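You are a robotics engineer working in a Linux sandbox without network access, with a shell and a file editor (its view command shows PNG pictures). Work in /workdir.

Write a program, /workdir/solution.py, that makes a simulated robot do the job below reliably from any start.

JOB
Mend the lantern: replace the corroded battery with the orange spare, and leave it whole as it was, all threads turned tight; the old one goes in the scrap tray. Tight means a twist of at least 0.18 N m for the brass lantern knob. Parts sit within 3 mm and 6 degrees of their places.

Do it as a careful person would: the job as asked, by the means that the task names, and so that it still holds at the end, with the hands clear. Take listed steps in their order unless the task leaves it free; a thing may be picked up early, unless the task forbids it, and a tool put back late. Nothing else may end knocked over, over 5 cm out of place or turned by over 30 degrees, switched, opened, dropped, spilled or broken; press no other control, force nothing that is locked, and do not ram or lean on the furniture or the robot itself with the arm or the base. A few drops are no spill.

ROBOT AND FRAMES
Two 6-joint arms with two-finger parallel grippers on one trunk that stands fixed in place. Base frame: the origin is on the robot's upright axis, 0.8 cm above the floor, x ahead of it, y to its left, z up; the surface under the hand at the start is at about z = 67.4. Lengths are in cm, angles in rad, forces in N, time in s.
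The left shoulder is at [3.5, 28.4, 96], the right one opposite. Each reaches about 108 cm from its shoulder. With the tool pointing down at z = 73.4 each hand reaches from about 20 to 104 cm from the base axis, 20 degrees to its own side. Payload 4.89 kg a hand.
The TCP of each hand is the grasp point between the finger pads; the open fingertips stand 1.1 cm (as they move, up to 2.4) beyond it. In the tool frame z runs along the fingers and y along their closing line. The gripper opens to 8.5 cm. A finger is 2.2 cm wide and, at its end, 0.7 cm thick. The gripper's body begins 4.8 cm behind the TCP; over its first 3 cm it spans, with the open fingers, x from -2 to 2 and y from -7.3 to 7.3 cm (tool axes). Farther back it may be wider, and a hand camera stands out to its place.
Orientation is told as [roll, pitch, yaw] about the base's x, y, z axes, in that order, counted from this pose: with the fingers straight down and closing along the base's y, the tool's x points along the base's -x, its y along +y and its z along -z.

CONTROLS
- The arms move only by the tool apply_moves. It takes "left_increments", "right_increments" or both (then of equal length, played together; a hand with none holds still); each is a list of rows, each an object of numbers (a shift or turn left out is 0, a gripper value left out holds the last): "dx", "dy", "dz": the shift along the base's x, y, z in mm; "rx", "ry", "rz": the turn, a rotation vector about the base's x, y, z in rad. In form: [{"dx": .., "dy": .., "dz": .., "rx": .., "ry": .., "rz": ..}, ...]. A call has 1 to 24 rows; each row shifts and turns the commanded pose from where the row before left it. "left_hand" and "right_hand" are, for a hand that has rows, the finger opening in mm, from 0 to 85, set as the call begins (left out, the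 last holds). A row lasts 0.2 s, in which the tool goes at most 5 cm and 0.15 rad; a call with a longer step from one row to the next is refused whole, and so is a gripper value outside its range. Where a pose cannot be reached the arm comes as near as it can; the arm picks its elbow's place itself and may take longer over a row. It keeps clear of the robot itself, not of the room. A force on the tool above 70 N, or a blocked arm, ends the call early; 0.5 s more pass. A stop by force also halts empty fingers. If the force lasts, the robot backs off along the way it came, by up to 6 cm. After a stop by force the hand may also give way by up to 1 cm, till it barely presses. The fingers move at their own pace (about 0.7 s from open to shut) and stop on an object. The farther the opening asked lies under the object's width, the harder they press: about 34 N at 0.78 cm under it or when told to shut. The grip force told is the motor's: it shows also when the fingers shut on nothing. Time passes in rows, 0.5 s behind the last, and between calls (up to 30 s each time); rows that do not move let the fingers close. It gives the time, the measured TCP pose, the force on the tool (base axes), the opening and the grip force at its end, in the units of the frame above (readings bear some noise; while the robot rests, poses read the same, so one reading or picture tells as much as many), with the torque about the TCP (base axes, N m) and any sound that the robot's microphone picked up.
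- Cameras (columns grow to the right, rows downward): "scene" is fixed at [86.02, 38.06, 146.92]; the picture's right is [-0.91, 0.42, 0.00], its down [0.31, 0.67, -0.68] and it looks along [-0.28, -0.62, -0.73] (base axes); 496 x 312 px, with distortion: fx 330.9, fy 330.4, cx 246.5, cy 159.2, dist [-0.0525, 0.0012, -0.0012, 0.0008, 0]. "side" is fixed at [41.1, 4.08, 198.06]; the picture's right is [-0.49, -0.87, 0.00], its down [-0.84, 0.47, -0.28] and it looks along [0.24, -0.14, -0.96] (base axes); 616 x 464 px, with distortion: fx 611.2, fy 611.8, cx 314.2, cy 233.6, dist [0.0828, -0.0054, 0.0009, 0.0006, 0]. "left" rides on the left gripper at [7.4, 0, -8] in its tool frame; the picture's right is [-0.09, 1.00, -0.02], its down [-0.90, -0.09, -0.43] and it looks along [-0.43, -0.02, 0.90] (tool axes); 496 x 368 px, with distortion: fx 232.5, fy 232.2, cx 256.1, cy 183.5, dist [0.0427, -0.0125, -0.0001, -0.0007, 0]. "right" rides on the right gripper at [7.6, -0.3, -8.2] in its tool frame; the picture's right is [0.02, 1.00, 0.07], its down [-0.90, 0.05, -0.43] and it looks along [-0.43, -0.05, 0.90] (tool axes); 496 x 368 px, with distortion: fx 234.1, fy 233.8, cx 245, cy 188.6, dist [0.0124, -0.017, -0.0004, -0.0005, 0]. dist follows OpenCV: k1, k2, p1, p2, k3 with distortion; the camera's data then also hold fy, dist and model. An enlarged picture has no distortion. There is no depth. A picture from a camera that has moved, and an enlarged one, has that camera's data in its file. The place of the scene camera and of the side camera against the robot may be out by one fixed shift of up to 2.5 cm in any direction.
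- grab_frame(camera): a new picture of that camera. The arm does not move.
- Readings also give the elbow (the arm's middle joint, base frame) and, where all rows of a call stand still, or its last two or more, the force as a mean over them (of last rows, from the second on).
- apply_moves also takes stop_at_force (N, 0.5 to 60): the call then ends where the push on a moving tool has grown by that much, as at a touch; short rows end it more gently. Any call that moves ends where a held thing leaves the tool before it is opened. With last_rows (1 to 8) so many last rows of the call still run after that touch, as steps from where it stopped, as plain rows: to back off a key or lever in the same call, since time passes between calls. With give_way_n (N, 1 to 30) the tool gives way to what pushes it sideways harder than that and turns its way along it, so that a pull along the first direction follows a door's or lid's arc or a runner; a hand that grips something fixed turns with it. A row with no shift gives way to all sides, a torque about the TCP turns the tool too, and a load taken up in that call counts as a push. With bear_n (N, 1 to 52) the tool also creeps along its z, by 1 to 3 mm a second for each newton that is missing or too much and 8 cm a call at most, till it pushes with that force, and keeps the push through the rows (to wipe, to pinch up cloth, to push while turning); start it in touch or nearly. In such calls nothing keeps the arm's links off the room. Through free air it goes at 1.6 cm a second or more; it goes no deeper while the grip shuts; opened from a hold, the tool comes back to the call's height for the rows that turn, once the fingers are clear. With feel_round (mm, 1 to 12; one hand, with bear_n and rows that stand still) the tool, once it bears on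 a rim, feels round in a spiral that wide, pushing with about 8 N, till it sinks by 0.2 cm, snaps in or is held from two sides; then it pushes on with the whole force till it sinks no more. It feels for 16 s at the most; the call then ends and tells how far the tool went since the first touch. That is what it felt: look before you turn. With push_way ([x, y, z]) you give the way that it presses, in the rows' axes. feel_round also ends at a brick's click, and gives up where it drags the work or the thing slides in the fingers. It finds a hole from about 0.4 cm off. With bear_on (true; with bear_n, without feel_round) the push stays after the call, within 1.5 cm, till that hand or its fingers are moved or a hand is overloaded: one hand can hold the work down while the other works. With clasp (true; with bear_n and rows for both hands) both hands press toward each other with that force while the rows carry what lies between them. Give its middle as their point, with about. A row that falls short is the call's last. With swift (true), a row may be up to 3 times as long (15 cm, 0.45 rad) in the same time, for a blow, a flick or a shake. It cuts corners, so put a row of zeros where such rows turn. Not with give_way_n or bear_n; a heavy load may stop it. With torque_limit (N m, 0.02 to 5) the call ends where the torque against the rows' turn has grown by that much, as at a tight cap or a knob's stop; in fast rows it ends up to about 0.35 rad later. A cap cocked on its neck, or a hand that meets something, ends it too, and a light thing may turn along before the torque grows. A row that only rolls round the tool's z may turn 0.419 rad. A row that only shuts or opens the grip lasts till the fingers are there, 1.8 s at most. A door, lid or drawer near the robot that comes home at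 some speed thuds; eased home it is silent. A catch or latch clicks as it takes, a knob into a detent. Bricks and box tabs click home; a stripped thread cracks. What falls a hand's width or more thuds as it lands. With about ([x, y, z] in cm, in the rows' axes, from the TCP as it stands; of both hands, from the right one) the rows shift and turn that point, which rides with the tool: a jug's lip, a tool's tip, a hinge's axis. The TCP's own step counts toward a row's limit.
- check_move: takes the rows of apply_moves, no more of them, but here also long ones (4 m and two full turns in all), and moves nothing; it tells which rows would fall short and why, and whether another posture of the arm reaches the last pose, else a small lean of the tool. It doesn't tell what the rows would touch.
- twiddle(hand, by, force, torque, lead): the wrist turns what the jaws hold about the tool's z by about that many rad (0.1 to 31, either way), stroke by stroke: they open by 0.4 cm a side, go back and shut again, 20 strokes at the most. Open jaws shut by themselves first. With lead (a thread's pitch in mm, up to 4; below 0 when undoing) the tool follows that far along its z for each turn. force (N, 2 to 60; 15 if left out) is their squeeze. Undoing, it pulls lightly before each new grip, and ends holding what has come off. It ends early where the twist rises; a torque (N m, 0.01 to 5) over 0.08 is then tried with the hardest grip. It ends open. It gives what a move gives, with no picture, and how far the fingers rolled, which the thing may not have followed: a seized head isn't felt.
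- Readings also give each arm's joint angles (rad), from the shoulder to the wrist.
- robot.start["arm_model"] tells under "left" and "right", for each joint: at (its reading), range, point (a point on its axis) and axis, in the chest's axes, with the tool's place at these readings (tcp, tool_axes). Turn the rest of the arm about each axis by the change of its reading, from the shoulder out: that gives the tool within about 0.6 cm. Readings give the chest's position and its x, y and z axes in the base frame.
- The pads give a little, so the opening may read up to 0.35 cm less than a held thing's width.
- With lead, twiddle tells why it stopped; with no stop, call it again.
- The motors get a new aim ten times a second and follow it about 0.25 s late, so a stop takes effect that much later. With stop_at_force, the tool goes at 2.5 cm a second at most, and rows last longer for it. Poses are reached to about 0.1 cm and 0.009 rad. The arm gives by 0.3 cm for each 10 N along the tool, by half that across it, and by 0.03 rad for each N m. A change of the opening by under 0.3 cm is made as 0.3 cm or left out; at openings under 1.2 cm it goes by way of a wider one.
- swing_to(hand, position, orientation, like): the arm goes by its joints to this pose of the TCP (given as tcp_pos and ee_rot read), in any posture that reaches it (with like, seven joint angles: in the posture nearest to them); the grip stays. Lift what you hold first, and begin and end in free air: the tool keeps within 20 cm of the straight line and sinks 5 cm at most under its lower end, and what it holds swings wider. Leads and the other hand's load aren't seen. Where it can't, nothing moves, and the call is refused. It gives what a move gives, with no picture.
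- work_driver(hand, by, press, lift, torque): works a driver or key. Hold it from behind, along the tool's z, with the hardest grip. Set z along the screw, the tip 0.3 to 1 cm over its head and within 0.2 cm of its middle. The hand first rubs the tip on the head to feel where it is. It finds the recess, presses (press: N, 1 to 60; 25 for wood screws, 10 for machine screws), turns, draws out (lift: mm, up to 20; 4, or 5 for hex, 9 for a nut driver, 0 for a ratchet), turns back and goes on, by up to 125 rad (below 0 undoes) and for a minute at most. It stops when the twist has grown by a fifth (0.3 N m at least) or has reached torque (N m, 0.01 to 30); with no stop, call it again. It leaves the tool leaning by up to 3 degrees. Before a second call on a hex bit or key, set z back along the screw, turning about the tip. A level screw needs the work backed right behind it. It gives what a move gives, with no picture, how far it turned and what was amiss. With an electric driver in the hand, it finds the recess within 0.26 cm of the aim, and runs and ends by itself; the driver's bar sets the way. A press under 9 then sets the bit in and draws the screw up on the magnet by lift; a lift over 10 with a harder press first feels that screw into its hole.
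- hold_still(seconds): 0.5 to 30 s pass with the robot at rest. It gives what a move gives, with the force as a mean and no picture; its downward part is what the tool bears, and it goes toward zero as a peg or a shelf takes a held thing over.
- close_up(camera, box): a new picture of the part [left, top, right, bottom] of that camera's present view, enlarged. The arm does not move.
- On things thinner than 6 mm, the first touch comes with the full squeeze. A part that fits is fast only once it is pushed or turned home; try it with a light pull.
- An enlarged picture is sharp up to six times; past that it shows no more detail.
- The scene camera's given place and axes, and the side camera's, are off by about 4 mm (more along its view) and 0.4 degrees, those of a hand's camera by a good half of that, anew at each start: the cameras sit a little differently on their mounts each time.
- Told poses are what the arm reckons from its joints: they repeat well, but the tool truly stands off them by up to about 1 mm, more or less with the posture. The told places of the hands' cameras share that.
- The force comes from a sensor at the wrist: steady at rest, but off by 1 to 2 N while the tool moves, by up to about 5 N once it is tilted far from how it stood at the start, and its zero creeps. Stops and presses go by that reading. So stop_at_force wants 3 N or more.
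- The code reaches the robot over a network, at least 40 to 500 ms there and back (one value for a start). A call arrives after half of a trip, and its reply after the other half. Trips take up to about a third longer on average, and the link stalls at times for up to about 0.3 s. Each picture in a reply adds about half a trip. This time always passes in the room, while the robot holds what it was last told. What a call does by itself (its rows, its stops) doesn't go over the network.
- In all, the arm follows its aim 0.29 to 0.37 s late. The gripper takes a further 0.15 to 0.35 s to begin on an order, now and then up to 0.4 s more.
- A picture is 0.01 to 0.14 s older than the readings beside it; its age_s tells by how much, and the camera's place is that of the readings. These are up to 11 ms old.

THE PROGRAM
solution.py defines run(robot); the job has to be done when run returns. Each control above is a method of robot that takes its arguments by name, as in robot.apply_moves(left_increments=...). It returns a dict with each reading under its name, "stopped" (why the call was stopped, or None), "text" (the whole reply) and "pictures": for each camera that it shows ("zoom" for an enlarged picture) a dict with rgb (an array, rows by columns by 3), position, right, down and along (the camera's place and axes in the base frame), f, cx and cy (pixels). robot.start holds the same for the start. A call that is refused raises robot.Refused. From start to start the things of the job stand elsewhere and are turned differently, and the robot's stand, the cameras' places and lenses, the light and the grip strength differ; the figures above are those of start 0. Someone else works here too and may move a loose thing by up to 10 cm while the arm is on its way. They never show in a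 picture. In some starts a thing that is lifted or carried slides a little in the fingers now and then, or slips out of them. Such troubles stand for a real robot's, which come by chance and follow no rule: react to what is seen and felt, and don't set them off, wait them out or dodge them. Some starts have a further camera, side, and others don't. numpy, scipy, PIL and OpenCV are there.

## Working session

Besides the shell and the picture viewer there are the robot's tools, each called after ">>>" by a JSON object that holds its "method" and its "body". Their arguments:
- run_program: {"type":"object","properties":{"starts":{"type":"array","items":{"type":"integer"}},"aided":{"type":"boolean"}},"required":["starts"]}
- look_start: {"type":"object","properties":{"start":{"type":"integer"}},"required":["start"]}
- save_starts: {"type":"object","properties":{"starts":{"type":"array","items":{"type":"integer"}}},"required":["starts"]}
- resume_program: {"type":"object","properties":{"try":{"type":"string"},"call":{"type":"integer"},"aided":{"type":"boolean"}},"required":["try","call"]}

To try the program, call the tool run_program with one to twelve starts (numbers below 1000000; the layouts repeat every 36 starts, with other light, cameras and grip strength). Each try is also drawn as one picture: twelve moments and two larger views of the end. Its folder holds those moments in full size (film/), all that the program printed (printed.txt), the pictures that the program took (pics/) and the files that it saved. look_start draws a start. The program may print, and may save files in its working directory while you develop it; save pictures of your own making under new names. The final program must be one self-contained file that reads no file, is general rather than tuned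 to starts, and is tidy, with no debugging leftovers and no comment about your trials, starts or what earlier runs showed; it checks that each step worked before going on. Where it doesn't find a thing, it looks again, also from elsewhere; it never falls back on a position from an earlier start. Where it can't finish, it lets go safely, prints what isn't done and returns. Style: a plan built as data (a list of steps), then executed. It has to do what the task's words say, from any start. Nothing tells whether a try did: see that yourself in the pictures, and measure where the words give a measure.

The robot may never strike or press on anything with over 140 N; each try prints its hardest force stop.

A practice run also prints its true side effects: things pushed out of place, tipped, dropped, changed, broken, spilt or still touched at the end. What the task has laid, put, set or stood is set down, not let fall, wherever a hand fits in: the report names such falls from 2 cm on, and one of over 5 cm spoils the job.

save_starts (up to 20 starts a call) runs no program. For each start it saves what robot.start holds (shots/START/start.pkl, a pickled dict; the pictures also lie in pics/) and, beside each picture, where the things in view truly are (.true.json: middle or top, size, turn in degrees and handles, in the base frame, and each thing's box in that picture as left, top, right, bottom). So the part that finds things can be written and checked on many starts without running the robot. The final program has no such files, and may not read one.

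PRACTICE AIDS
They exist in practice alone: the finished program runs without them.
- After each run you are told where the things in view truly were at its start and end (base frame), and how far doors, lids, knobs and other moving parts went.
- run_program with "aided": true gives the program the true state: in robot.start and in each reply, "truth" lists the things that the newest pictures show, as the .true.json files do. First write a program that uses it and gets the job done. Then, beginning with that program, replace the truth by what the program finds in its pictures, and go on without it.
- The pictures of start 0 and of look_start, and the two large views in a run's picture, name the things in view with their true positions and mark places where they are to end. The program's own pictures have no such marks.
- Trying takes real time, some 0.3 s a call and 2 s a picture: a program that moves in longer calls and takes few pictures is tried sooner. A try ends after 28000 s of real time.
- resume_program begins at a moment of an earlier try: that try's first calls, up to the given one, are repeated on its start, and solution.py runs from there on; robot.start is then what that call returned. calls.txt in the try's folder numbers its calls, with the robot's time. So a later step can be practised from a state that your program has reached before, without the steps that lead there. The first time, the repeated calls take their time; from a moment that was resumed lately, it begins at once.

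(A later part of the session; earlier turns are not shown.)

```bash
cd /workdir && cat vision.py
```

```text
# ---------------------------------------------------------------- pictures

SLANTS = 12


def values_at(image, pixels):
    """The image's values at a table of pixels; NaN outside it."""
    return cv2.remap(image, pixels.astype(np.float32), None, cv2.INTER_LINEAR, borderValue=(np.nan,) * 4)


def blur(image, width):
    return cv2.GaussianBlur(image, (0, 0), width)


def plan_grid(middle, reach, step):
    """Level points round the middle; `reach` is one half width, or one for x and one for y."""
    x, y = np.meshgrid(*(step * np.arange(-(r // step), r // step + 1) for r in np.ones(2) * reach), indexing="ij")
    return middle + np.dstack([x, y, 0 * x])


class View:
    """An enlarged picture of a hand camera."""

    def __init__(self, picture, arm):
        self.arm, self.picture = arm, picture
        self.tool_place, self.tool_axes, self.opening = arm.position, arm.axes, arm.opening
        self.colours = picture["rgb"].astype(np.float32)
        self.tones = np.log(self.colours + 8)

    @property
    def camera(self):
        """The camera's place and axes, corrected for how it truly sits on its bracket."""
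        axes = np.column_stack([self.picture[k] for k in ("right", "down", "along")])
        shift, turn = self.arm.mount_error.reshape(2, 3)
        return self.picture["position"] + axes @ shift, axes @ Rotation.from_rotvec(turn).as_matrix()

    def project(self, points):
        place, axes = self.camera
        seen = (points - place) @ axes
        return self.picture["f"] * seen[..., :2] / seen[..., 2:].clip(0.1) + [self.picture["cx"], self.picture["cy"]]

    def sample(self, image, points):
        return values_at(image, self.project(points))

    def shows(self, point, margin=0):
        frame = np.array(self.colours.shape[1::-1])
        return bool(np.all(abs(self.project(point) - frame / 2) < frame / 2 + margin))

    def pixel_size(self, point):
        return np.linalg.norm(point - self.camera[0]) / self.picture["f"]

    def in_fingers(self, points):
        x, y, z = np.moveaxis((points - self.tool_place) @ self.tool_axes, -1, 0)
        behind, outward = tip_reach(self.opening) + 0.1 - z, abs(y) - self.opening / 2
        return (behind > 0) & (outward > 0.05) & (outward < 0.9 + behind) & (abs(x) < 1.2 + 0.5 * (outward > 0.7))

    @cached_property
    def warmth(self):
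        """How much each pixel's red exceeds its green, and its green its blue."""
        return -np.diff(blur(self.tones, 1.5))

    @cached_property
    def edges(self):
        """For each of SLANTS directions, how clearly an edge runs that way at each pixel; 0 is chance."""
        x, y = np.meshgrid(*[np.arange(-9.0, 10.0)] * 2)
        strength = []
        for slant in np.arange(SLANTS) * np.pi / SLANTS:
            along, across = x * np.cos(slant) + y * np.sin(slant), y * np.cos(slant) - x * np.sin(slant)
            slope = cv2.filter2D(self.tones, -1, across * np.exp(-across ** 2 / 2.5 - along ** 2 / 32))
            strength.append(np.sqrt(cv2.transform(slope * slope, np.ones((1, 3)))))
        strength = np.array(strength)
        usual = blur(strength.mean(axis=0), 5) + 0.5 * np.median(strength[:, ::4, ::4]) + 1e-6
        return strength ** 2 / (strength ** 2 + 2 * usual ** 2) - 0.2

    def edges_near(self, pixels, along, reach):
        """For each pixel of an outline: the edge next to it, the direction across that, and a weight."""
        across = along[:, ::-1] * [-1, 1]
        steps = np.arange(-reach - 2, reach + 2.1, 0.25)
        strips = np.mean([values_at(self.colours, (pixels + shift * along)[:, None] + steps[:, None] * across[:, None])
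                          for shift in range(-4, 5)], axis=0)
        slope = np.linalg.norm(ndimage.gaussian_filter1d(strips, 3, axis=1, order=1), axis=2)
        slope = np.where(np.isnan(slope).any(axis=1, keepdims=True), 0.0, slope)
        peaks = slope * (slope == ndimage.maximum_filter1d(slope, 5, axis=1))
        best = np.argmax(np.sqrt(peaks) * np.exp(-(steps / reach) ** 2), axis=1)
        strength = peaks[np.arange(len(best)), best]
        return pixels + steps[best, None] * across, across, strength / (strength + 0.2)


# ---------------------------------------------------------------- round things

@dataclass(frozen=True)
class Drum:
    """A cylinder about a thing's axis. One without height is a circle drawn on the thing."""
    radius: float
    bottom: float
    top: float
    dome: float = 0.0
    clear: bool = False
    hue: str = None

    def raised(self, by):
        return replace(self, bottom=self.bottom + by, top=self.top + by)

    def lines(self, eye):
        """Points and directions of its rims and flanks, seen from the eye."""
        angles = np.linspace(0, 2 * np.pi, int(14 + 10 * self.radius), endpoint=False)
        outward = np.column_stack([np.cos(angles), np.sin(angles), 0 * angles])
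        rise = np.arctan2(self.dome * (-outward @ eye).clip(0), self.radius * abs(eye[2] - self.top))[:, None]
        yield self.radius * np.cos(rise) * outward + (self.top + self.dome * np.sin(rise)) * UP, np.cross(UP, outward)
        if self.top > self.bottom:
            yield self.radius * outward + self.bottom * UP, np.cross(UP, outward)
            distance = np.hypot(*eye[:2])
            count = int(6 * (self.top - self.bottom) * max(distance - self.radius, 0) / np.linalg.norm(eye))
            heights = np.linspace(self.bottom, self.top, count + 2)[1:-1, None]
            for side in (-1, 1) if count else ():
                flank = heading(np.arctan2(eye[1], eye[0]) + side * np.arccos(self.radius / distance))
                yield self.radius * flank + heights * UP, np.tile(UP, (count, 1))


@dataclass
class Body:
    """A stack of drums somewhere: the middle of its underside, its scale along its axes, and those axes."""
    drums: list
    base: np.ndarray
    scale: np.ndarray
    axes: np.ndarray = field(default_factory=lambda: np.eye(3))

    @property
    def radius(self):
        return max(drum.radius for drum in self.drums) * self.scale[0]

    @property
    def height(self):
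        return max(drum.top + drum.dome for drum in self.drums) * self.scale[2]

    @property
    def axis(self):
        return self.axes[:, 2]

    @property
    def middle(self):
        return self.base + self.axis * self.height / 2

    @property
    def underside(self):
        """The point below its middle on the level that it rests on."""
        return self.middle - (abs(self.axis[2]) * self.height / 2 + np.hypot(*self.axis[:2]) * self.radius) * UP

    def resting(self, point, tilt=0.0, turn=0.0):
        """The body resting on this point, its top tilted toward the direction `turn`."""
        body = replace(self, axes=Rotation.from_euler("yz", [tilt, turn]).as_matrix())
        return replace(body, base=body.base + point - body.underside)

    def spread(self, points):
        return (points * self.scale) @ self.axes.T

    def outline(self, view):
        """Points and directions of the lines that the view can see, in the body's own frame."""
        eye = (view.camera[0] - self.base) @ self.axes / self.scale
        points, ways = map(np.vstack, zip(*(line for drum in self.drums for line in drum.lines(eye))))
        rays = points + np.geomspace(0.005, 0.8, 40)[:, None, None] * (eye - points)
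        radii, heights = np.hypot(rays[..., 0], rays[..., 1]), rays[..., 2]
        hidden = view.in_fingers(self.base + self.spread(rays))
        for drum in self.drums:
            if not drum.clear:
                hidden |= (radii < drum.radius - 0.02) & (heights > drum.bottom) & (heights < drum.top)
        shown = ~hidden.any(axis=0)
        return points[shown], ways[shown]

    def trace(self, view, points, ways):
        """The pixels of an outline and its unit directions in the picture."""
        pixels = view.project(self.base + self.spread(points))
        along = view.project(self.base + self.spread(points + 0.01 * ways)) - pixels
        return pixels, unit(along)

    def likeness(self, view, bases):
        """How well the picture's edges and colours bear the body out, for a table of bases near its own."""
        points, ways = self.outline(view)
        along = self.trace(view, points, ways)[1]
        slants = np.rint(np.arctan2(along[:, 1], along[:, 0]) * SLANTS / np.pi).astype(int) % SLANTS
        x, y = np.moveaxis(np.rint(view.project(bases[:, :, None] + self.spread(points))).astype(int), -1, 0)
        _, height, width = view.edges.shape
        inside = (x >= 0) & (x < width) & (y >= 0) & (y < height)
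        score = np.sum(inside * view.edges[slants, y * inside, x * inside], axis=-1) / (len(points) + 5)
        for drum in self.drums:
            if drum.hue:
                score = score * np.clip(np.nan_to_num(self.hue_contrast(drum, view, bases)) / 0.3, 0.2, 1.0)
        return score

    def hue_contrast(self, drum, view, bases):
        """How much warmer an orange drum is than the body's top, or what lies to both sides than a grey one."""
        across = drum.radius * unit(np.cross((view.camera[0] - self.base) @ self.axes, UP))
        strips = np.array([[view.sample(view.warmth, bases + self.spread(z * UP + offset * across))
                            for z in np.linspace(drum.bottom, drum.top, 5)] for offset in (-1.7, -0.6, 0.0, 0.6, 1.7)])
        if drum.hue == "orange":
            top = view.sample(view.warmth, bases + self.height * self.axis)
            return strips[1:4].min(axis=-1).max(axis=(0, 1)) - top.min(axis=-1)
        return (strips[::4].mean(axis=1).min(axis=0) - strips[1:4].mean(axis=(0, 1))).max(axis=-1)

    def likeness_map(self, view, grid):
        """The likeness for each base of a wide grid, worked out tile by tile."""
        scores = np.zeros(grid.shape[:2])
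        for i, j in np.ndindex(*-(-np.array(scores.shape) // 32)):
            tile = np.s_[32 * i:32 * i + 32, 32 * j:32 * j + 32]
            body = replace(self, base=grid[tile].mean(axis=(0, 1)))
            if view.shows(body.base, margin=60):
                scores[tile] = body.likeness(view, grid[tile])
        return scores

    def best_near(self, view, reach):
        """The best likeness within level reach of the base, and the body moved there."""
        grid = plan_grid(self.base, reach, 1.5 * view.pixel_size(self.base))
        scores = self.likeness_map(view, grid)
        return scores.max(), replace(self, base=grid.reshape(-1, 3)[scores.argmax()])


def fit(sightings, posed, spreads, known=lambda body: []):
    """Fits the body posed(changes) to the edges next to the (view, body) sightings.

    `spreads` are the changes' likely sizes; `known` gives further misses that ought to be zero.
    """
    def misses(guess):
        body = posed(guess * spreads)
        gaps = np.concatenate([weights * np.sum((view.project(body.base + body.spread(points)) - edges) * across, axis=1)
                               for view, points, edges, across, weights in matches])
        return np.r_[guess / 2, known(body), tolerance * np.sign(gaps) * np.sqrt(np.log1p((gaps / tolerance) ** 2))]

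    guess = np.zeros(len(spreads))
    for reach, tolerance in ((2.5, 2.0), (2.5, 0.6), (2.0, 0.5), (1.5, 0.4)):
        matches = []
        for view, body in sightings:
            points, ways = body.outline(view)
            matches.append((view, points, *view.edges_near(*body.trace(view, points, ways), reach)))
        guess = least_squares(misses, guess, max_nfev=20).x
        sightings = [(view, posed(guess * spreads)) for view, _ in sightings]
    return posed(guess * spreads)


def fit_place(sightings):
    """The sighted body, moved level onto its edges."""
    body = sightings[-1][1]
    return fit(sightings, lambda shift: replace(body, base=body.base + [*shift, 0.0]), np.ones(2))


def calibrate(views, body, known=lambda body: []):
    """Fits a body's place and size together with the camera's seat on its bracket."""
    sizes = [replace(body, scale=np.array([wide, wide, high]))
             for wide in np.arange(0.91, 1.1, 0.03) for high in np.arange(0.83, 1.1, 0.04)]
    body = max(sizes, key=lambda size: size.best_near(views[0], 1.2)[0])

    def posed(change):
        views[0].arm.mount_error = change[5:]
        return replace(body, base=body.base + change[:3], scale=body.scale + change[[3, 3, 4]])

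    sightings = [(view, body.best_near(view, 1.2)[1]) for view in views]
    return fit(sightings, posed, np.repeat([1.0, 0.05, 0.2, 0.004], [3, 2, 3, 3]), known)


def likely_places(bodies, views, grid, allowed, count):
    """The best few (likeness, body) over a grid of table points; each body's base is counted from such a point."""
    maps = []
    for body in bodies:
        each = [ndimage.maximum_filter(body.likeness_map(view, grid + body.base), 5) for view in views]
        maps.append(np.sort(each, axis=0)[-2:].mean(axis=0))
    which, scores = np.argmax(maps, axis=0), blur(np.max(maps, axis=0), 0.7) * allowed
    for _ in range(count):
        best = np.unravel_index(scores.argmax(), scores.shape)
        body = bodies[which[best]]
        yield scores[best], replace(body, base=grid[best] + body.base)
        scores[apart(grid, grid[best]) < 3.0] = 0.0


# ---------------------------------------------------------------- the table and the tray

TRAY_HALF_SIZE = (5.8, 4.6)


def disc(radius):
    return cv2.getStructuringElement(cv2.MORPH_ELLIPSE, (2 * int(radius) + 1,) * 2)


def mean_of_seen(layers):
    """The mean of stacked maps, leaving out the NaN of what a view doesn't show."""
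    return np.nansum(layers, axis=0) / np.isfinite(layers).sum(axis=0).clip(1)


class Table:
    """The table top, found where the wood grain of neighbouring views coincides."""
    STEP = 0.25

    def __init__(self, views, middle, reach):
        grains = []
        for view in views:
            grain = np.gradient(blur(view.tones.mean(axis=2), 1.8), axis=1)
            grain -= blur(grain, 6)
            grains.append(grain / np.sqrt(blur(grain ** 2, 6) + 1e-9))

        def agreement(z, step):
            grid = plan_grid(at_height(middle, z), reach, step)
            seen = [view.sample(grain, grid) for view, grain in zip(views, grains)]
            return mean_of_seen([seen[i] * seen[i + 1] for i in range(len(views) - 1) if views[i].arm is views[i + 1].arm])

        self.z = max(middle[2] + np.arange(-12, 12, 0.1), key=lambda z: agreement(z, 0.7).sum())
        self.grid = plan_grid(at_height(middle, self.z), reach, self.STEP)
        wood = (blur(agreement(self.z, self.STEP), 1 / self.STEP) > 0.3).astype(np.uint8)
        wood = cv2.morphologyEx(wood, cv2.MORPH_OPEN, disc(3 / self.STEP))
        if not wood.any():
            raise Trouble("the table is not in sight")
        top = cv2.fillConvexPoly(0 * wood, cv2.convexHull(cv2.findNonZero(wood)), 1)
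        contrast = mean_of_seen([np.linalg.norm(np.gradient(view.sample(blur(view.tones, 2), self.grid), axis=(0, 1)),
                                                axis=(0, 3)) for view in views])
        nearest = top.argmax(axis=0)
        rim = (nearest > 0) & (top.sum(axis=0) > 20 / self.STEP)
        slope, x = theilslopes(self.grid[nearest[rim], 0, 0], self.grid[0, rim, 1], method="joint")[:2]
        self.inward = heading(-np.arctan(slope))
        self.front = x * self.inward[0]
        self.inset = self.STEP * ndimage.distance_transform_edt(top)
        self.room = self.STEP * ndimage.distance_transform_edt(~ndimage.binary_fill_holes((contrast > 0.2) & (self.inset > 2)))

    def read(self, chart, points):
        """The value of one of the table's charts at these points."""
        cells = np.moveaxis((points - self.grid[0, 0])[..., :2] / self.STEP, -1, 0)
        return ndimage.map_coordinates(chart, cells, order=0)

    def find_tray(self, views):
        """The middle of the four red walls of the tray and the area of what lies in it, or None."""
        red = mean_of_seen([view.sample(blur(view.tones[..., 0] - view.tones[..., 1], 1.5), self.grid + 1.5 * UP)
                            for view in views]).astype(np.float32)
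        redder = (red - np.median(red[(red != 0) & (self.inset > 0)])).clip(0.0, 0.4)
        offsets = plan_grid(np.zeros(3), 10.0, self.STEP)
        scores = []
        for turn in np.arange(0, np.pi, 0.15):
            walls = []
            for side in range(4):
                distance, half_length = np.roll(TRAY_HALF_SIZE, side)
                beyond, along = (offsets @ heading(turn + (side + quarter) * np.pi / 2) for quarter in (0, 1))
                wall, outside = ((abs(beyond - distance - gap) < 0.6) & (abs(along) < half_length) for gap in (-0.4, 1.1))
                walls.append(cv2.filter2D(redder, -1, wall / wall.sum() - outside / outside.sum()))
            scores.append(np.sort(walls, axis=0)[:2].mean(axis=0))
        scores = np.max(scores, axis=0) * (self.inset > 0)
        middle = self.grid.reshape(-1, 3)[scores.argmax()]
        dull = cv2.morphologyEx(red, cv2.MORPH_BLACKHAT, disc(1.3 / self.STEP)) > 0.2
        return (middle, np.sum(dull[apart(self.grid, middle) < 4.3]) * self.STEP ** 2) if scores.max() > 0.13 else None
```

```bash
cd /workdir && cat dev.py ed.py
```

```text
# ---- development hooks
import builtins, pickle, traceback, functools
_T={}; _C=[0,0]; _D=[0]
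def _log(*a):
    with open('log.txt','a') as f: builtins.print(' '*_D[0]+' '.join(str(x) for x in a),file=f)
def _s(x):
    if isinstance(x,Part): return x.name
    if isinstance(x,Body): return 'B%s%s'%(x.base.round(2),'' if x.axis[2]>.999 else x.axis.round(2))
    if isinstance(x,Arm): return x.side
    if isinstance(x,View): return 'v%d'%x.n
    if isinstance(x,(tuple,list)): return '('+','.join(_s(y) for y in x[:4])+')'
    if isinstance(x,np.ndarray): return str(x.round(2))
    if isinstance(x,(float,np.floating)): return '%.2f'%x
    return str(x)
class _Spy:
    def __init__(s,r): s.r=r; s.start=r.start; s.Refused=r.Refused
    def __getattr__(s,n):
        def f(**k):
            rep=getattr(s.r,n)(**k); _C[1]+=1
            for t in rep.get('truth',[]): _T[t['name']]=t
            if n=='apply_moves':
                h='left' if 'left_increments' in k else 'right'
                extra=[l[:16]+l[28:70] if l.startswith('stopped in') else l[:110] for l in rep['text'].split('\n') if not l.startswith(('left','right','chest','clock'))]
                _log('.',_C[1],rep['clock'],h[0],rep[h+'_tcp_pos'],rep[h+'_ee_rot'][1:],'F',rep[h+'_ft_force'],'T',rep[h+'_wrist_torque'][2],'w',rep[h+'_gripper_width'],*extra)
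            return rep
        return f
_vi=View.__init__
def _vinit(self,pic,arm):
    _vi(self,pic,arm); self.n=_C[0]; _C[0]+=1
    pickle.dump(dict(pic=pic,side=arm.side,position=arm.position,axes=arm.axes,opening=arm.opening,truth=dict(_T),err=arm.mount_error),open('v%03d_%s.pkl'%(self.n,_TAG[-1]),'wb'))
View.__init__=_vinit
_TAG=['x']
def _wrap(cls,n,quiet=False):
    f=getattr(cls,n)
    @functools.wraps(f)
    def g(self,*a,**k):
        if not quiet: _log('>',n,*map(_s,a)); _TAG.append(n+''.join('-'+x.name[:3] for x in a if isinstance(x,Part)))
        _D[0]+=1
        try: r=f(self,*a,**k)
        except Trouble as e: _log('!!',n,e); raise
        finally:
            _D[0]-=1
            if not quiet: _TAG.pop()
        if r is not None and not (quiet and _TAG[-1].endswith('_lantern') and a[1]>1): _log('<',n,*(map(_s,a) if quiet else ()),'=',_s(r))
        if n in('measure_lantern','feel_lantern'): _log('LANTERN',_s(self.lantern),self.lantern.scale.round(3),self.arm.mount_error.round(3),'table',_s(self.table.z))
        if n=='note_held': _log('HOLD',_s(self.hold),self.upright_lean)
        return r
    setattr(cls,n,g)
for _n in 'survey measure_lantern find_spare unscrew put_aside scrap refit screw_down tighten inspect search confirm seen_seated find_foot grasp set_down lower recover sight_tray sink take note_held feel_lantern draw_near put_back carry_lantern reach_knob run_down sight_knob'.split(): _wrap(Job,_n)
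for _n in 'grip_stance tray_stance'.split(): _wrap(Job,_n,True)
_wrap(Body,'best_near',True); _wrap(Table,'find_tray',True)
_lp=likely_places
def likely_places(*a):
    for r in _lp(*a): _log('likely',_s(r)); yield r
PLAN=[(w,getattr(Job,f.__name__),n) for w,f,n in PLAN]
_run=run
def run(robot):
    try: _run(_Spy(robot))
    except Exception: builtins.print(traceback.format_exc()[-700:])
class F:
    def __init__(s,n): s.n=n; s.s=open(n).read()
    def sub(s,a,b):
        assert s.s.count(a)==1,(s.s.count(a),a)
        s.s=s.s.replace(a,b)
    def block(s,start,end,new):
        assert s.s.count(start)==1,(s.s.count(start),start)
        i=s.s.index(start); j=s.s.index(end,i); s.s=s.s[:i]+new+s.s[j:]
    def save(s): open(s.n,'w').write(s.s)
```

```bash
cd /workdir && sed -n 290,445p job.py
```

```text
        view = self.sight_seat(part)
        if part.is_cell:
            return replace(self.seat(part), drums=CELL_HEAD).best_near(view, 0.25)[0] > 0.2
        return self.seat(part).best_near(view, 0.25)[0] > part.sure

    def confirm(self, part, guesses, yaw=None):
        """Looks closely from two sides; the guess that both views bear out best becomes the part's body."""
        middle = guesses[0].middle
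        bearing = self.arm.bearing(middle)
        if yaw is None or self.arm.slack(at_height(middle, self.travel_height)) < 0.4:
            yaw = bearing + 0.7
        views = [self.look_at(middle, 7.0 + guesses[0].height * 0.8, side)
                 for side in (yaw - np.copysign(1.4, yaw - bearing), yaw)]
        results = []
        for guess in guesses:
            (first, one), (second, other) = (guess.best_near(view, 1.5) for view in views)
            doubt = 0.15 * max(apart(one.base, other.base) - 0.2, 0.0) + 0.04 * (guess.axis[2] < -0.5)
            results.append(((first + second) / 2 - doubt, one, other))
        likeness, *bodies = max(results, key=lambda result: result[0])
        if likeness > part.sure:
            part.body = fit_place(list(zip(views, bodies)))
        return likeness > part.sure

    def variants(self, part, body):
        """The body on the table and on something low: a little turned if it is lying, else on either end."""
        tilts = part.ends
        if abs(body.axis[2]) < 0.5:
            tilts = [(np.pi / 2, np.arctan2(*body.axis[1::-1]) + turn) for turn in np.linspace(-0.15, 0.15, 7)]
        return [body.resting(at_height(body.middle, self.lantern.base[2] + rise * body.scale[2]), *tilt)
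                for rise in (0.0, HOLDER_PLATE) for tilt in tilts]

    def arm_for(self, point):
        """The working hand if it reaches the point when it leans, else the hand that is nearer."""
        above = at_height(point, self.travel_height + 3.0)
        if self.worker.slack(above, self.worker.bearing(point), 0.45) > 1.0:
            return self.worker
        return max(self.arms, key=lambda arm: arm.slack(above))

    def search(self, part):
        """Combs the table round the part's last place for it, standing, lying or upside down."""
        last = part.body.middle
        tilts = part.ends + [(np.pi / 2, turn) for turn in np.arange(0, np.pi * len(part.ends), 0.17)]
        postures = [part.body.resting(np.zeros(3), *tilt) for tilt in tilts]
        spots = plan_grid(at_height(last, self.lantern.base[2]), 33.0, 16.0).reshape(-1, 3)
        for spot in sorted(spots, key=lambda spot: apart(spot, last)):
            grid = plan_grid(spot, 9.0, 0.15)
            allowed = (self.table.read(self.table.inset, grid) > 0) & (apart(grid, self.lantern.base) > 2.5)
            if part.drums != ORANGE_CELL:
                allowed &= (self.table.read(self.table.room, grid) > 0.5) | (apart(grid, self.lantern.base) < 8.0)
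            for body in self.standing(but=part)[1:]:
                allowed &= apart(grid, body.middle) > body.radius + 0.5
            if allowed.mean() < 0.1 or self.arm_for(spot).slack(spot + 20 * UP) < -14.0:
                continue
            self.use(self.arm_for(spot))
            view = self.look_at(spot + UP, 26.0, self.arm.bearing(spot), height=22.0)
            for likeness, guess in likely_places(postures, [view], grid, allowed, 2):
                if likeness > 0.75 * part.sure and self.confirm(part, self.variants(part, guess)):
                    return
        raise Trouble(f"the {part.name} is not to be found")

    def find_spare(self):
        spare = self.parts["spare"]
        upright = Body(ORANGE_CELL, HOLDER_PLATE * self.lantern.scale[2] * UP, self.lantern.scale)
        grid = plan_grid(self.lantern.base, (22.0, 45.0), 0.15)
        nearness = (self.table.read(self.table.inset, grid) > 0) * (1 - apart(grid, self.lantern.base) / 100)
        for _, guess in likely_places([upright], self.views[-8:], grid, nearness * (apart(grid, self.lantern.base) > 6), 4):
            if self.arm_for(guess.base).slack(guess.base + 15 * UP) > -14.0:
                self.use(self.arm_for(guess.base))
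                if self.confirm(spare, self.variants(spare, guess)):
                    break
        else:
            spare.body = upright.resting(self.lantern.base)
            self.search(spare)
        self.relay = next(self.free_spots(shared=True), None)

    # ------------------------------------------------------------ taking and leaving

    def grip_stance(self, part, arm):
        """The stance in which the hand can take the part where it is, or None."""
        body, yaws = part.body, None
        leans = (0.0, 0.2) * (arm is self.worker) + (REACHING_LEAN, 0.5, 0.7)
        if part.seated:
            return self.stance(arm, part.grip_point, leans, self.standing()[1:], part.seat_yaw, self.seat_yaws(part))
        if body.axis[2] < -0.5:
            leans = [RIGHTING_LEAN]
        elif body.axis[2] < 0.5:
            bearing = arm.bearing(body.middle)
            yaws = bearing + np.clip([wrap(np.arctan2(*-body.axis[1::-1]) - bearing)], -2.72, 2.72)
            leans = [RIGHTING_LEAN, 0.0, -REACHING_LEAN, -0.7]
        return self.stance(arm, part.grip_point, leans, self.standing(but=part), part.rest_yaw, yaws)

    def locate(self, part):
        """Makes sure of the part's place just before it is taken."""
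        if part.seated:
            self.sight_seat(part)
            part.body = self.seat(part)
            return
        stance = self.grip_stance(part, self.arm)
        if not self.confirm(part, [part.body], stance[1] if stance else None):
            self.search(part)

    def grasp(self, part, point, yaw, lean):
        arm, width = self.arm, 2 * part.body.radius
        self.travel(point, yaw, lean)
        arm.go(point + (part.grip + 0.8) * UP, opening=width + (1.0 if part.seated and part.is_cell else 1.8), pace=2.0)
        if not arm.feel_down(point[2], force=5.0, pace=0.5) or arm.position[2] < point[2] + part.grip / 2:
            arm.trim()
            arm.grip(width - SQUEEZE)
        self.check_grip(part)

    def check_grip(self, part):
        if abs(self.arm.opening - 2 * part.body.radius) > 0.35:
            self.let_go()
            part.seated = part.seated and self.seen_seated(part)
            raise Trouble(f"the fingers missed the {part.name}")

    def note_held(self, part, body):
        """Notes the body's place in the tool's frame; the fingers have centred it between them."""
        arm = self.arm
        if part.seated:
            part.seat_yaw = arm.yaw
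        self.held, part.seated = part, False
        self.hold = replace(body, base=(body.base - arm.position) @ arm.axes * [1, 0, 1], axes=arm.aim_axes.T @ body.axes)

    def carried(self, point, axes):
        """The held body with the tool in this pose."""
        return replace(self.hold, base=point + axes @ self.hold.base, axes=axes @ self.hold.axes)

    def resting_on(self, spot):
        """The TCP, as a function of yaw and lean, at which the held part rests on the spot."""
        return lambda yaw, lean: spot - self.carried(np.zeros(3), attitude(yaw, lean)).underside

    @property
    def upright_lean(self):
        """The tool's lean at which the held part is upright."""
        return round(float(np.arctan2(-self.hold.axis[0], -self.hold.axis[2])), 6)

    def still_holding(self):
        return abs(self.arm.opening - 2 * self.hold.radius) < 0.4

    def take(self, part, taker=None):
        """Gets the part into the hand, after standing it up or having it passed over if need be."""
        taker = taker or self.worker
        for _ in range(7):
            if self.held is part:
                return
            first = taker if taker is self.helper or part.seated else self.arm_for(part.body.middle)
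            self.use(max(self.arms, key=lambda arm: (bool(self.grip_stance(part, arm)), arm is first)))
            self.locate(part)
            stance = self.grip_stance(part, self.arm)
            if stance:
                self.grasp(part, *stance)
                self.note_held(part, part.body)
                if self.arm is not taker or self.upright_lean and taker is self.worker:
                    self.set_down()
            elif not any(self.grip_stance(part, arm) for arm in self.arms):
```

```bash
cd /workdir && ls runs | tail -14; grep -n "" runs/018_start10/log.txt | sed -n '/> unscrew/,$p' | cut -c1-170 | head -90
```

```text
017_start3
017_start4
018_start0
018_start10
018_start11
018_start12
018_start14
018_start17
018_start18
018_start2
018_start3
018_start5
018_start7
018_start9
52:> unscrew knob
53: > reach_knob knob -2.78
54:  > sight_knob -2.76
55:   > find_foot -2.76
56:    . 37 86.6 l [81.0, 29.82, 81.73] [-0.003, -2.764] F [-0.2, 0.1, -0.2] T 0.0 w 8.52
57:    < best_near v16 1.50 = (0.46,B[81.04 29.79 67.58])
58:   < find_foot = v16
59:  < sight_knob = (0.53,0.06)
60:  . 39 89.8 l [81.0, 29.82, 80.81] [-0.003, -2.764] F [-0.3, 0.3, 0.5] T 0.02 w 3.28
61:  . 40 91.8 l [81.0, 29.83, 79.33] [-0.003, -2.764] F [-0.3, 0.0, 0.5] T 0.01 w 3.28
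62: < reach_knob = 0.06
63: . 41 93.6 l [80.99, 29.83, 79.33] [-0.003, -2.764] F [-0.4, -0.2, 0.4] T 0.01 w 3.28
64: . 42 98.5 l [81.09, 29.84, 78.93] [0.002, 2.791] F [-5.9, 0.3, 19.6] T 0.0 w 2.0
65: . 43 101.3 l [81.09, 29.86, 79.06] [-0.002, 2.794] F [-0.1, -0.3, -1.6] T -0.01 w 2.0
66: . 44 103.0 l [81.05, 29.87, 79.39] [0.0, 2.794] F [-0.4, 0.2, -1.6] T 0.0 w 2.0
67: > note_held knob B[81.04 29.83 77.41]
68: HOLD B[0.   0.   1.98][ 0.  0. -1.] -0.0
69:> put_aside knob
70: > take knob
71: > set_down
72:  > lower [73.25 37.   69.55] 0.13 0.00
73:   . 45 108.4 l [73.24, 36.98, 81.68] [0.0, 0.126] F [-0.5, 0.0, -7.4] T 0.0 w 2.0
74:   . 46 110.4 l [73.47, 37.06, 78.85] [0.0, 0.124] F [-3.6, -1.5, 2.6] T 0.02 w 2.0 stops so far: 1, the hardest at 101 N stopped in row 5: the force on the tool passe
75:   !! lower stopped in row 5 (left hand): the force on the tool passed its limit at 101 N (the readings are from after the stop); the commanded pose is now the measure
76:  !! set_down stopped in row 5 (left hand): the force on the tool passed its limit at 101 N (the readings are from after the stop); the commanded pose is now the measu
77: !! put_aside stopped in row 5 (left hand): the force on the tool passed its limit at 101 N (the readings are from after the stop); the commanded pose is now the measu
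78:> recover
79: . 47 112.2 l [73.47, 37.06, 78.85] [0.0, 0.124] F [-1.3, -0.2, -0.2] T 0.0 w 2.0 stops so far: 1, the hardest at 101 N
80: > set_down
81:  > lower [73.25 37.   69.55] 0.13 0.00
82:   . 48 114.7 l [73.25, 36.96, 81.5] [0.0, 0.126] F [0.1, -0.1, -7.3] T 0.0 w 2.0 stops so far: 1, the hardest at 101 N
83:   . 49 116.7 l [73.63, 37.06, 78.85] [0.0, 0.126] F [-2.7, 1.0, 3.7] T 0.01 w 2.0 stops so far: 2, the hardest at 112 N stopped in row 5: the force on the tool passed
84:   !! lower stopped in row 5 (left hand): the force on the tool passed its limit at 112 N (the readings are from after the stop); the commanded pose is now the measure
85:  !! set_down stopped in row 5 (left hand): the force on the tool passed its limit at 112 N (the readings are from after the stop); the commanded pose is now the measu
86: !! recover stopped in row 5 (left hand): the force on the tool passed its limit at 112 N (the readings are from after the stop); the commanded pose is now the measure
87:> recover
88: . 50 118.5 l [73.63, 37.06, 78.85] [0.0, 0.126] F [-0.4, 0.1, 0.2] T 0.01 w 2.0 stops so far: 2, the hardest at 112 N
89: > set_down
90:  > lower [73.25 37.   69.55] 0.13 0.00
91:   . 51 121.2 l [73.26, 36.98, 81.49] [0.0, 0.126] F [-0.5, -0.1, -7.3] T -0.01 w 2.0 stops so far: 2, the hardest at 112 N
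92:   . 52 123.2 l [73.57, 37.1, 78.85] [0.0, 0.126] F [-3.4, -0.7, 3.8] T 0.03 w 2.0 stops so far: 3, the hardest at 112 N stopped in row 5: the force on the tool passed
93:   !! lower stopped in row 5 (left hand): the force on the tool passed its limit at 106 N (the readings are from after the stop); the commanded pose is now the measure
94:  !! set_down stopped in row 5 (left hand): the force on the tool passed its limit at 106 N (the readings are from after the stop); the commanded pose is now the measu
95: !! recover stopped in row 5 (left hand): the force on the tool passed its limit at 106 N (the readings are from after the stop); the commanded pose is now the measure
96:> recover
97: . 53 125.0 l [73.57, 37.1, 78.85] [0.0, 0.126] F [-0.2, 0.4, 0.0] T 0.01 w 2.0 stops so far: 3, the hardest at 112 N
98: > set_down
99:  > lower [73.25 37.   69.55] 0.13 0.00
100:   . 54 127.6 l [73.24, 37.01, 81.47] [0.0, 0.126] F [-0.1, 0.1, -7.8] T 0.0 w 2.0 stops so far: 3, the hardest at 112 N
101:   . 55 129.2 l [73.25, 37.02, 78.86] [-0.001, 0.126] F [-1.5, 0.1, -4.7] T 0.01 w 2.0 stops so far: 4, the hardest at 112 N stopped in row 4: the force on the tool p
102:   !! lower stopped in row 4 (left hand): the force on the tool passed its limit at 70 N (the readings are from after the stop); the commanded pose is now the measure
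103:  !! set_down stopped in row 4 (left hand): the force on the tool passed its limit at 70 N (the readings are from after the stop); the commanded pose is now the measu
104: !! recover stopped in row 4 (left hand): the force on the tool passed its limit at 70 N (the readings are from after the stop); the commanded pose is now the measure
105:> recover
106: . 56 130.9 l [73.25, 37.01, 78.86] [0.0, 0.126] F [-0.8, 0.3, -6.3] T 0.01 w 2.0 stops so far: 4, the hardest at 112 N
107: > set_down
108:  > lower [73.25 37.   69.55] 0.13 0.00
109:   . 57 133.7 l [73.28, 37.02, 81.71] [0.0, 0.126] F [-0.8, 0.1, -7.4] T -0.02 w 2.0 stops so far: 4, the hardest at 112 N
110:   . 58 135.7 l [73.62, 37.1, 78.83] [0.0, 0.126] F [-0.7, 1.8, 2.5] T -0.01 w 2.0 stops so far: 5, the hardest at 118 N stopped in row 5: the force on the tool passe
111:   !! lower stopped in row 5 (left hand): the force on the tool passed its limit at 118 N (the readings are from after the stop); the commanded pose is now the measur
112:  !! set_down stopped in row 5 (left hand): the force on the tool passed its limit at 118 N (the readings are from after the stop); the commanded pose is now the meas
113: !! recover stopped in row 5 (left hand): the force on the tool passed its limit at 118 N (the readings are from after the stop); the commanded pose is now the measur
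114:. 59 138.3 l [73.51, 37.14, 81.48] [0.0, 0.126] F [-0.3, 0.4, -7.4] T -0.01 w 2.0 stops so far: 5, the hardest at 118 N
115:. 60 141.3 l [47.86, 47.97, 99.31] [0.0, 0.0] F [-0.1, -0.1, -7.6] T -0.01 w 2.0 stops so far: 5, the hardest at 118 N
```

```bash
cd /workdir && grep -n "" runs/018_start2/log.txt | sed -n '/> unscrew/,$p' | cut -c1-230 | grep -B9 -A6 -m1 "left the tool"; for s in 0 3 5 7 9 11 12 14 17 18; do echo "== $s"; sed -n '/> unscrew/,/> note_held/p' runs/018_start$s/log.txt | grep '^ \. ' | sed -E 's/.*\[[-0-9.]+, [-0-9.]+, ([-0-9.]+)\] \[[-0-9.]+, ([-0-9.]+)\] F \[[-0-9.]+, [-0-9.]+, ([-0-9.]+)\].*/\1:\3/' | tr '\n' ' '; echo; done
```

```text
89: . 67 146.4 l [81.43, 5.71, 83.53] [0.0, 2.492] F [0.3, -0.1, -0.5] T 0.0 w 2.21
90: . 68 147.7 l [81.43, 5.73, 83.81] [0.0, 2.492] F [1.0, -1.5, -0.6] T 0.0 w 2.21
91: > note_held knob B[81.45  5.7  80.94]
92: HOLD B[0.04 0.   2.87][ 0.  0. -1.] -0.0
93:> put_aside knob
94: > take knob
95: > set_down
96:  > lower [82.28 16.77 73.66] 0.55 0.00
97:   . 69 151.0 l [82.3, 16.8, 85.74] [-0.001, 0.546] F [0.3, -0.1, -1.0] T 0.02 w 2.21
98:   . 70 152.5 l [82.31, 16.81, 77.05] [0.0, 0.548] F [0.9, -0.3, 0.1] T 0.02 w 0.0 stopped in row 5: the held thing left the tool; the comman
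99:   !! lower stopped in row 5 (left hand): the held thing left the tool; the commanded pose is now the measured one
100:  !! set_down stopped in row 5 (left hand): the held thing left the tool; the commanded pose is now the measured one
101: !! put_aside stopped in row 5 (left hand): the held thing left the tool; the commanded pose is now the measured one
102:> recover
103: . 71 153.8 l [82.31, 16.81, 77.05] [-0.001, 0.548] F [1.3, 0.1, -0.1] T 0.02 w 0.0
104: . 72 156.2 l [82.31, 16.83, 85.34] [-0.001, 0.548] F [0.5, 0.3, -0.6] T -0.02 w 1.39
== 0
80.0:-0.1 80.09:25.0 80.13:-7.3 80.11:-0.1 80.14:0.0 80.22:7.0 80.21:-7.0 80.2:-2.5 80.23:-0.4 80.23:7.3 80.23:-4.9 80.23:0.0 80.24:-0.5 80.34:7.0 80.37:-7.4 80.34:0.1 80.38:0.0 80.47:7.5 80.49:-7.6 80.47:-2.1 80.43:0.1 80.47:7.4 80.74:-1.0 81.02:-0.6 
== 3
79.69:0.4 79.54:21.2 79.67:-2.2 79.56:0.0 79.76:-0.3 79.85:7.8 79.85:-5.5 79.85:0.0 79.83:0.1 79.93:6.3 79.93:-5.5 79.93:0.0 79.95:-0.1 79.99:8.1 80.0:-5.3 80.0:0.1 80.01:0.1 80.11:8.3 80.12:-5.2 80.12:0.2 80.08:-0.2 80.16:8.0 80.17:-5.1 80.17:-0.2 80.16:-0.2 80.26:8.1 80.41:-0.1 80.79:-0.3 
== 5
76.58:-0.1 76.35:21.0 76.48:-2.6 76.37:-0.8 76.63:-0.1 76.74:8.8 76.74:-5.6 76.74:-0.6 76.76:-0.3 76.82:8.6 76.83:-5.8 76.83:-0.2 76.84:-0.4 76.91:8.7 76.92:-5.8 76.91:-0.7 76.88:-0.1 76.97:8.2 77.16:-0.9 77.5:-0.8 
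== 7
78.83:0.1 78.92:24.7 78.93:-5.6 78.92:-0.4 78.91:-0.3 79.01:7.5 79.02:-7.6 79.01:-0.2 79.05:-0.8 79.1:7.5 79.11:-7.8 79.1:-0.4 79.13:0.2 79.21:7.5 79.22:-5.2 79.22:-1.3 79.18:-0.1 79.27:7.4 79.28:-5.4 79.28:-1.2 79.25:-0.1 79.32:7.6 79.6:-0.7 79.88:-0.5 
== 9
85.02:-0.4 85.12:24.5 85.11:-7.3 85.11:-2.1 85.13:0.0 85.23:7.3 85.25:-7.0 85.23:-1.4 85.2:0.0 85.32:6.0 85.34:-8.3 85.33:-2.5 85.23:-0.1 85.34:7.0 85.35:-7.4 85.34:0.1 85.35:0.1 85.44:7.1 85.45:-5.0 85.45:-1.4 85.44:0.3 85.48:5.0 85.75:-1.3 86.05:-0.8 
== 11
81.4:0.1 81.49:26.2 81.51:-7.7 81.5:-0.1 81.53:0.4 81.6:8.1 81.61:-7.9 81.61:0.1 81.65:0.2 81.75:7.6 81.76:-7.6 81.75:-2.0 81.71:-0.5 81.78:8.4 81.79:-4.9 81.79:-0.8 81.81:0.3 81.91:8.3 81.92:-7.6 81.91:-2.3 81.8:-0.2 81.89:7.8 81.92:-5.2 81.92:1.1 81.93:0.5 81.95:5.7 82.23:-0.4 82.5:-0.1 
== 12
85.1:0.2 85.2:26.0 85.2:-4.8 85.2:0.1 85.16:0.4 85.26:7.7 85.26:-5.3 85.26:0.1 85.28:0.0 85.36:7.6 85.36:-5.5 85.36:-0.1 85.35:0.1 85.46:7.7 85.46:-4.9 85.46:-1.2 85.44:-0.1 85.52:7.7 85.52:-5.1 85.52:0.2 85.5:-0.3 85.61:7.6 85.63:-7.5 85.61:-2.1 85.56:0.2 85.55:5.8 85.73:-0.2 86.09:-0.7 
== 14
81.95:-0.2 81.78:18.9 81.78:-7.5 81.78:0.3 82.06:0.2 82.14:7.3 82.17:-7.2 82.15:-3.0 82.13:0.0 82.2:7.4 82.23:-7.1 82.2:-2.2 82.16:-0.7 82.25:6.8 82.28:-7.4 82.25:-2.2 82.26:0.3 82.39:6.6 82.42:-7.4 82.39:-4.8 82.34:-0.4 82.43:6.6 82.43:-7.7 82.42:-4.6 82.42:-0.2 82.53:7.2 82.55:-7.4 82.53:-4.6 82.51:0.0 82.55:5.1 82.82:-0.8 83.19:-0.5 
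== 17
82.7:0.2 82.65:24.8 82.66:-7.0 82.64:0.4 82.69:0.0 82.9:8.0 82.94:-7.1 82.9:-2.9 82.86:0.4 82.95:8.2 82.98:-7.0 82.95:-3.2 82.93:0.0 83.03:8.3 83.06:-7.0 83.03:-2.7 82.98:0.1 83.03:6.4 83.31:-0.5 83.61:-0.3 
== 18
76.05:-0.1 76.1:27.1 76.1:-4.4 76.1:0.8 76.12:0.2 76.19:5.8 76.19:-5.6 76.19:-0.5 76.21:0.1 76.29:8.5 76.3:-5.0 76.3:0.3 76.31:0.2 76.38:8.6 76.39:-5.2 76.39:0.1 76.39:-0.1 76.45:8.8 76.46:-4.7 76.45:0.5 76.47:0.0 76.56:8.1 76.79:-0.7 77.1:-0.1 
```

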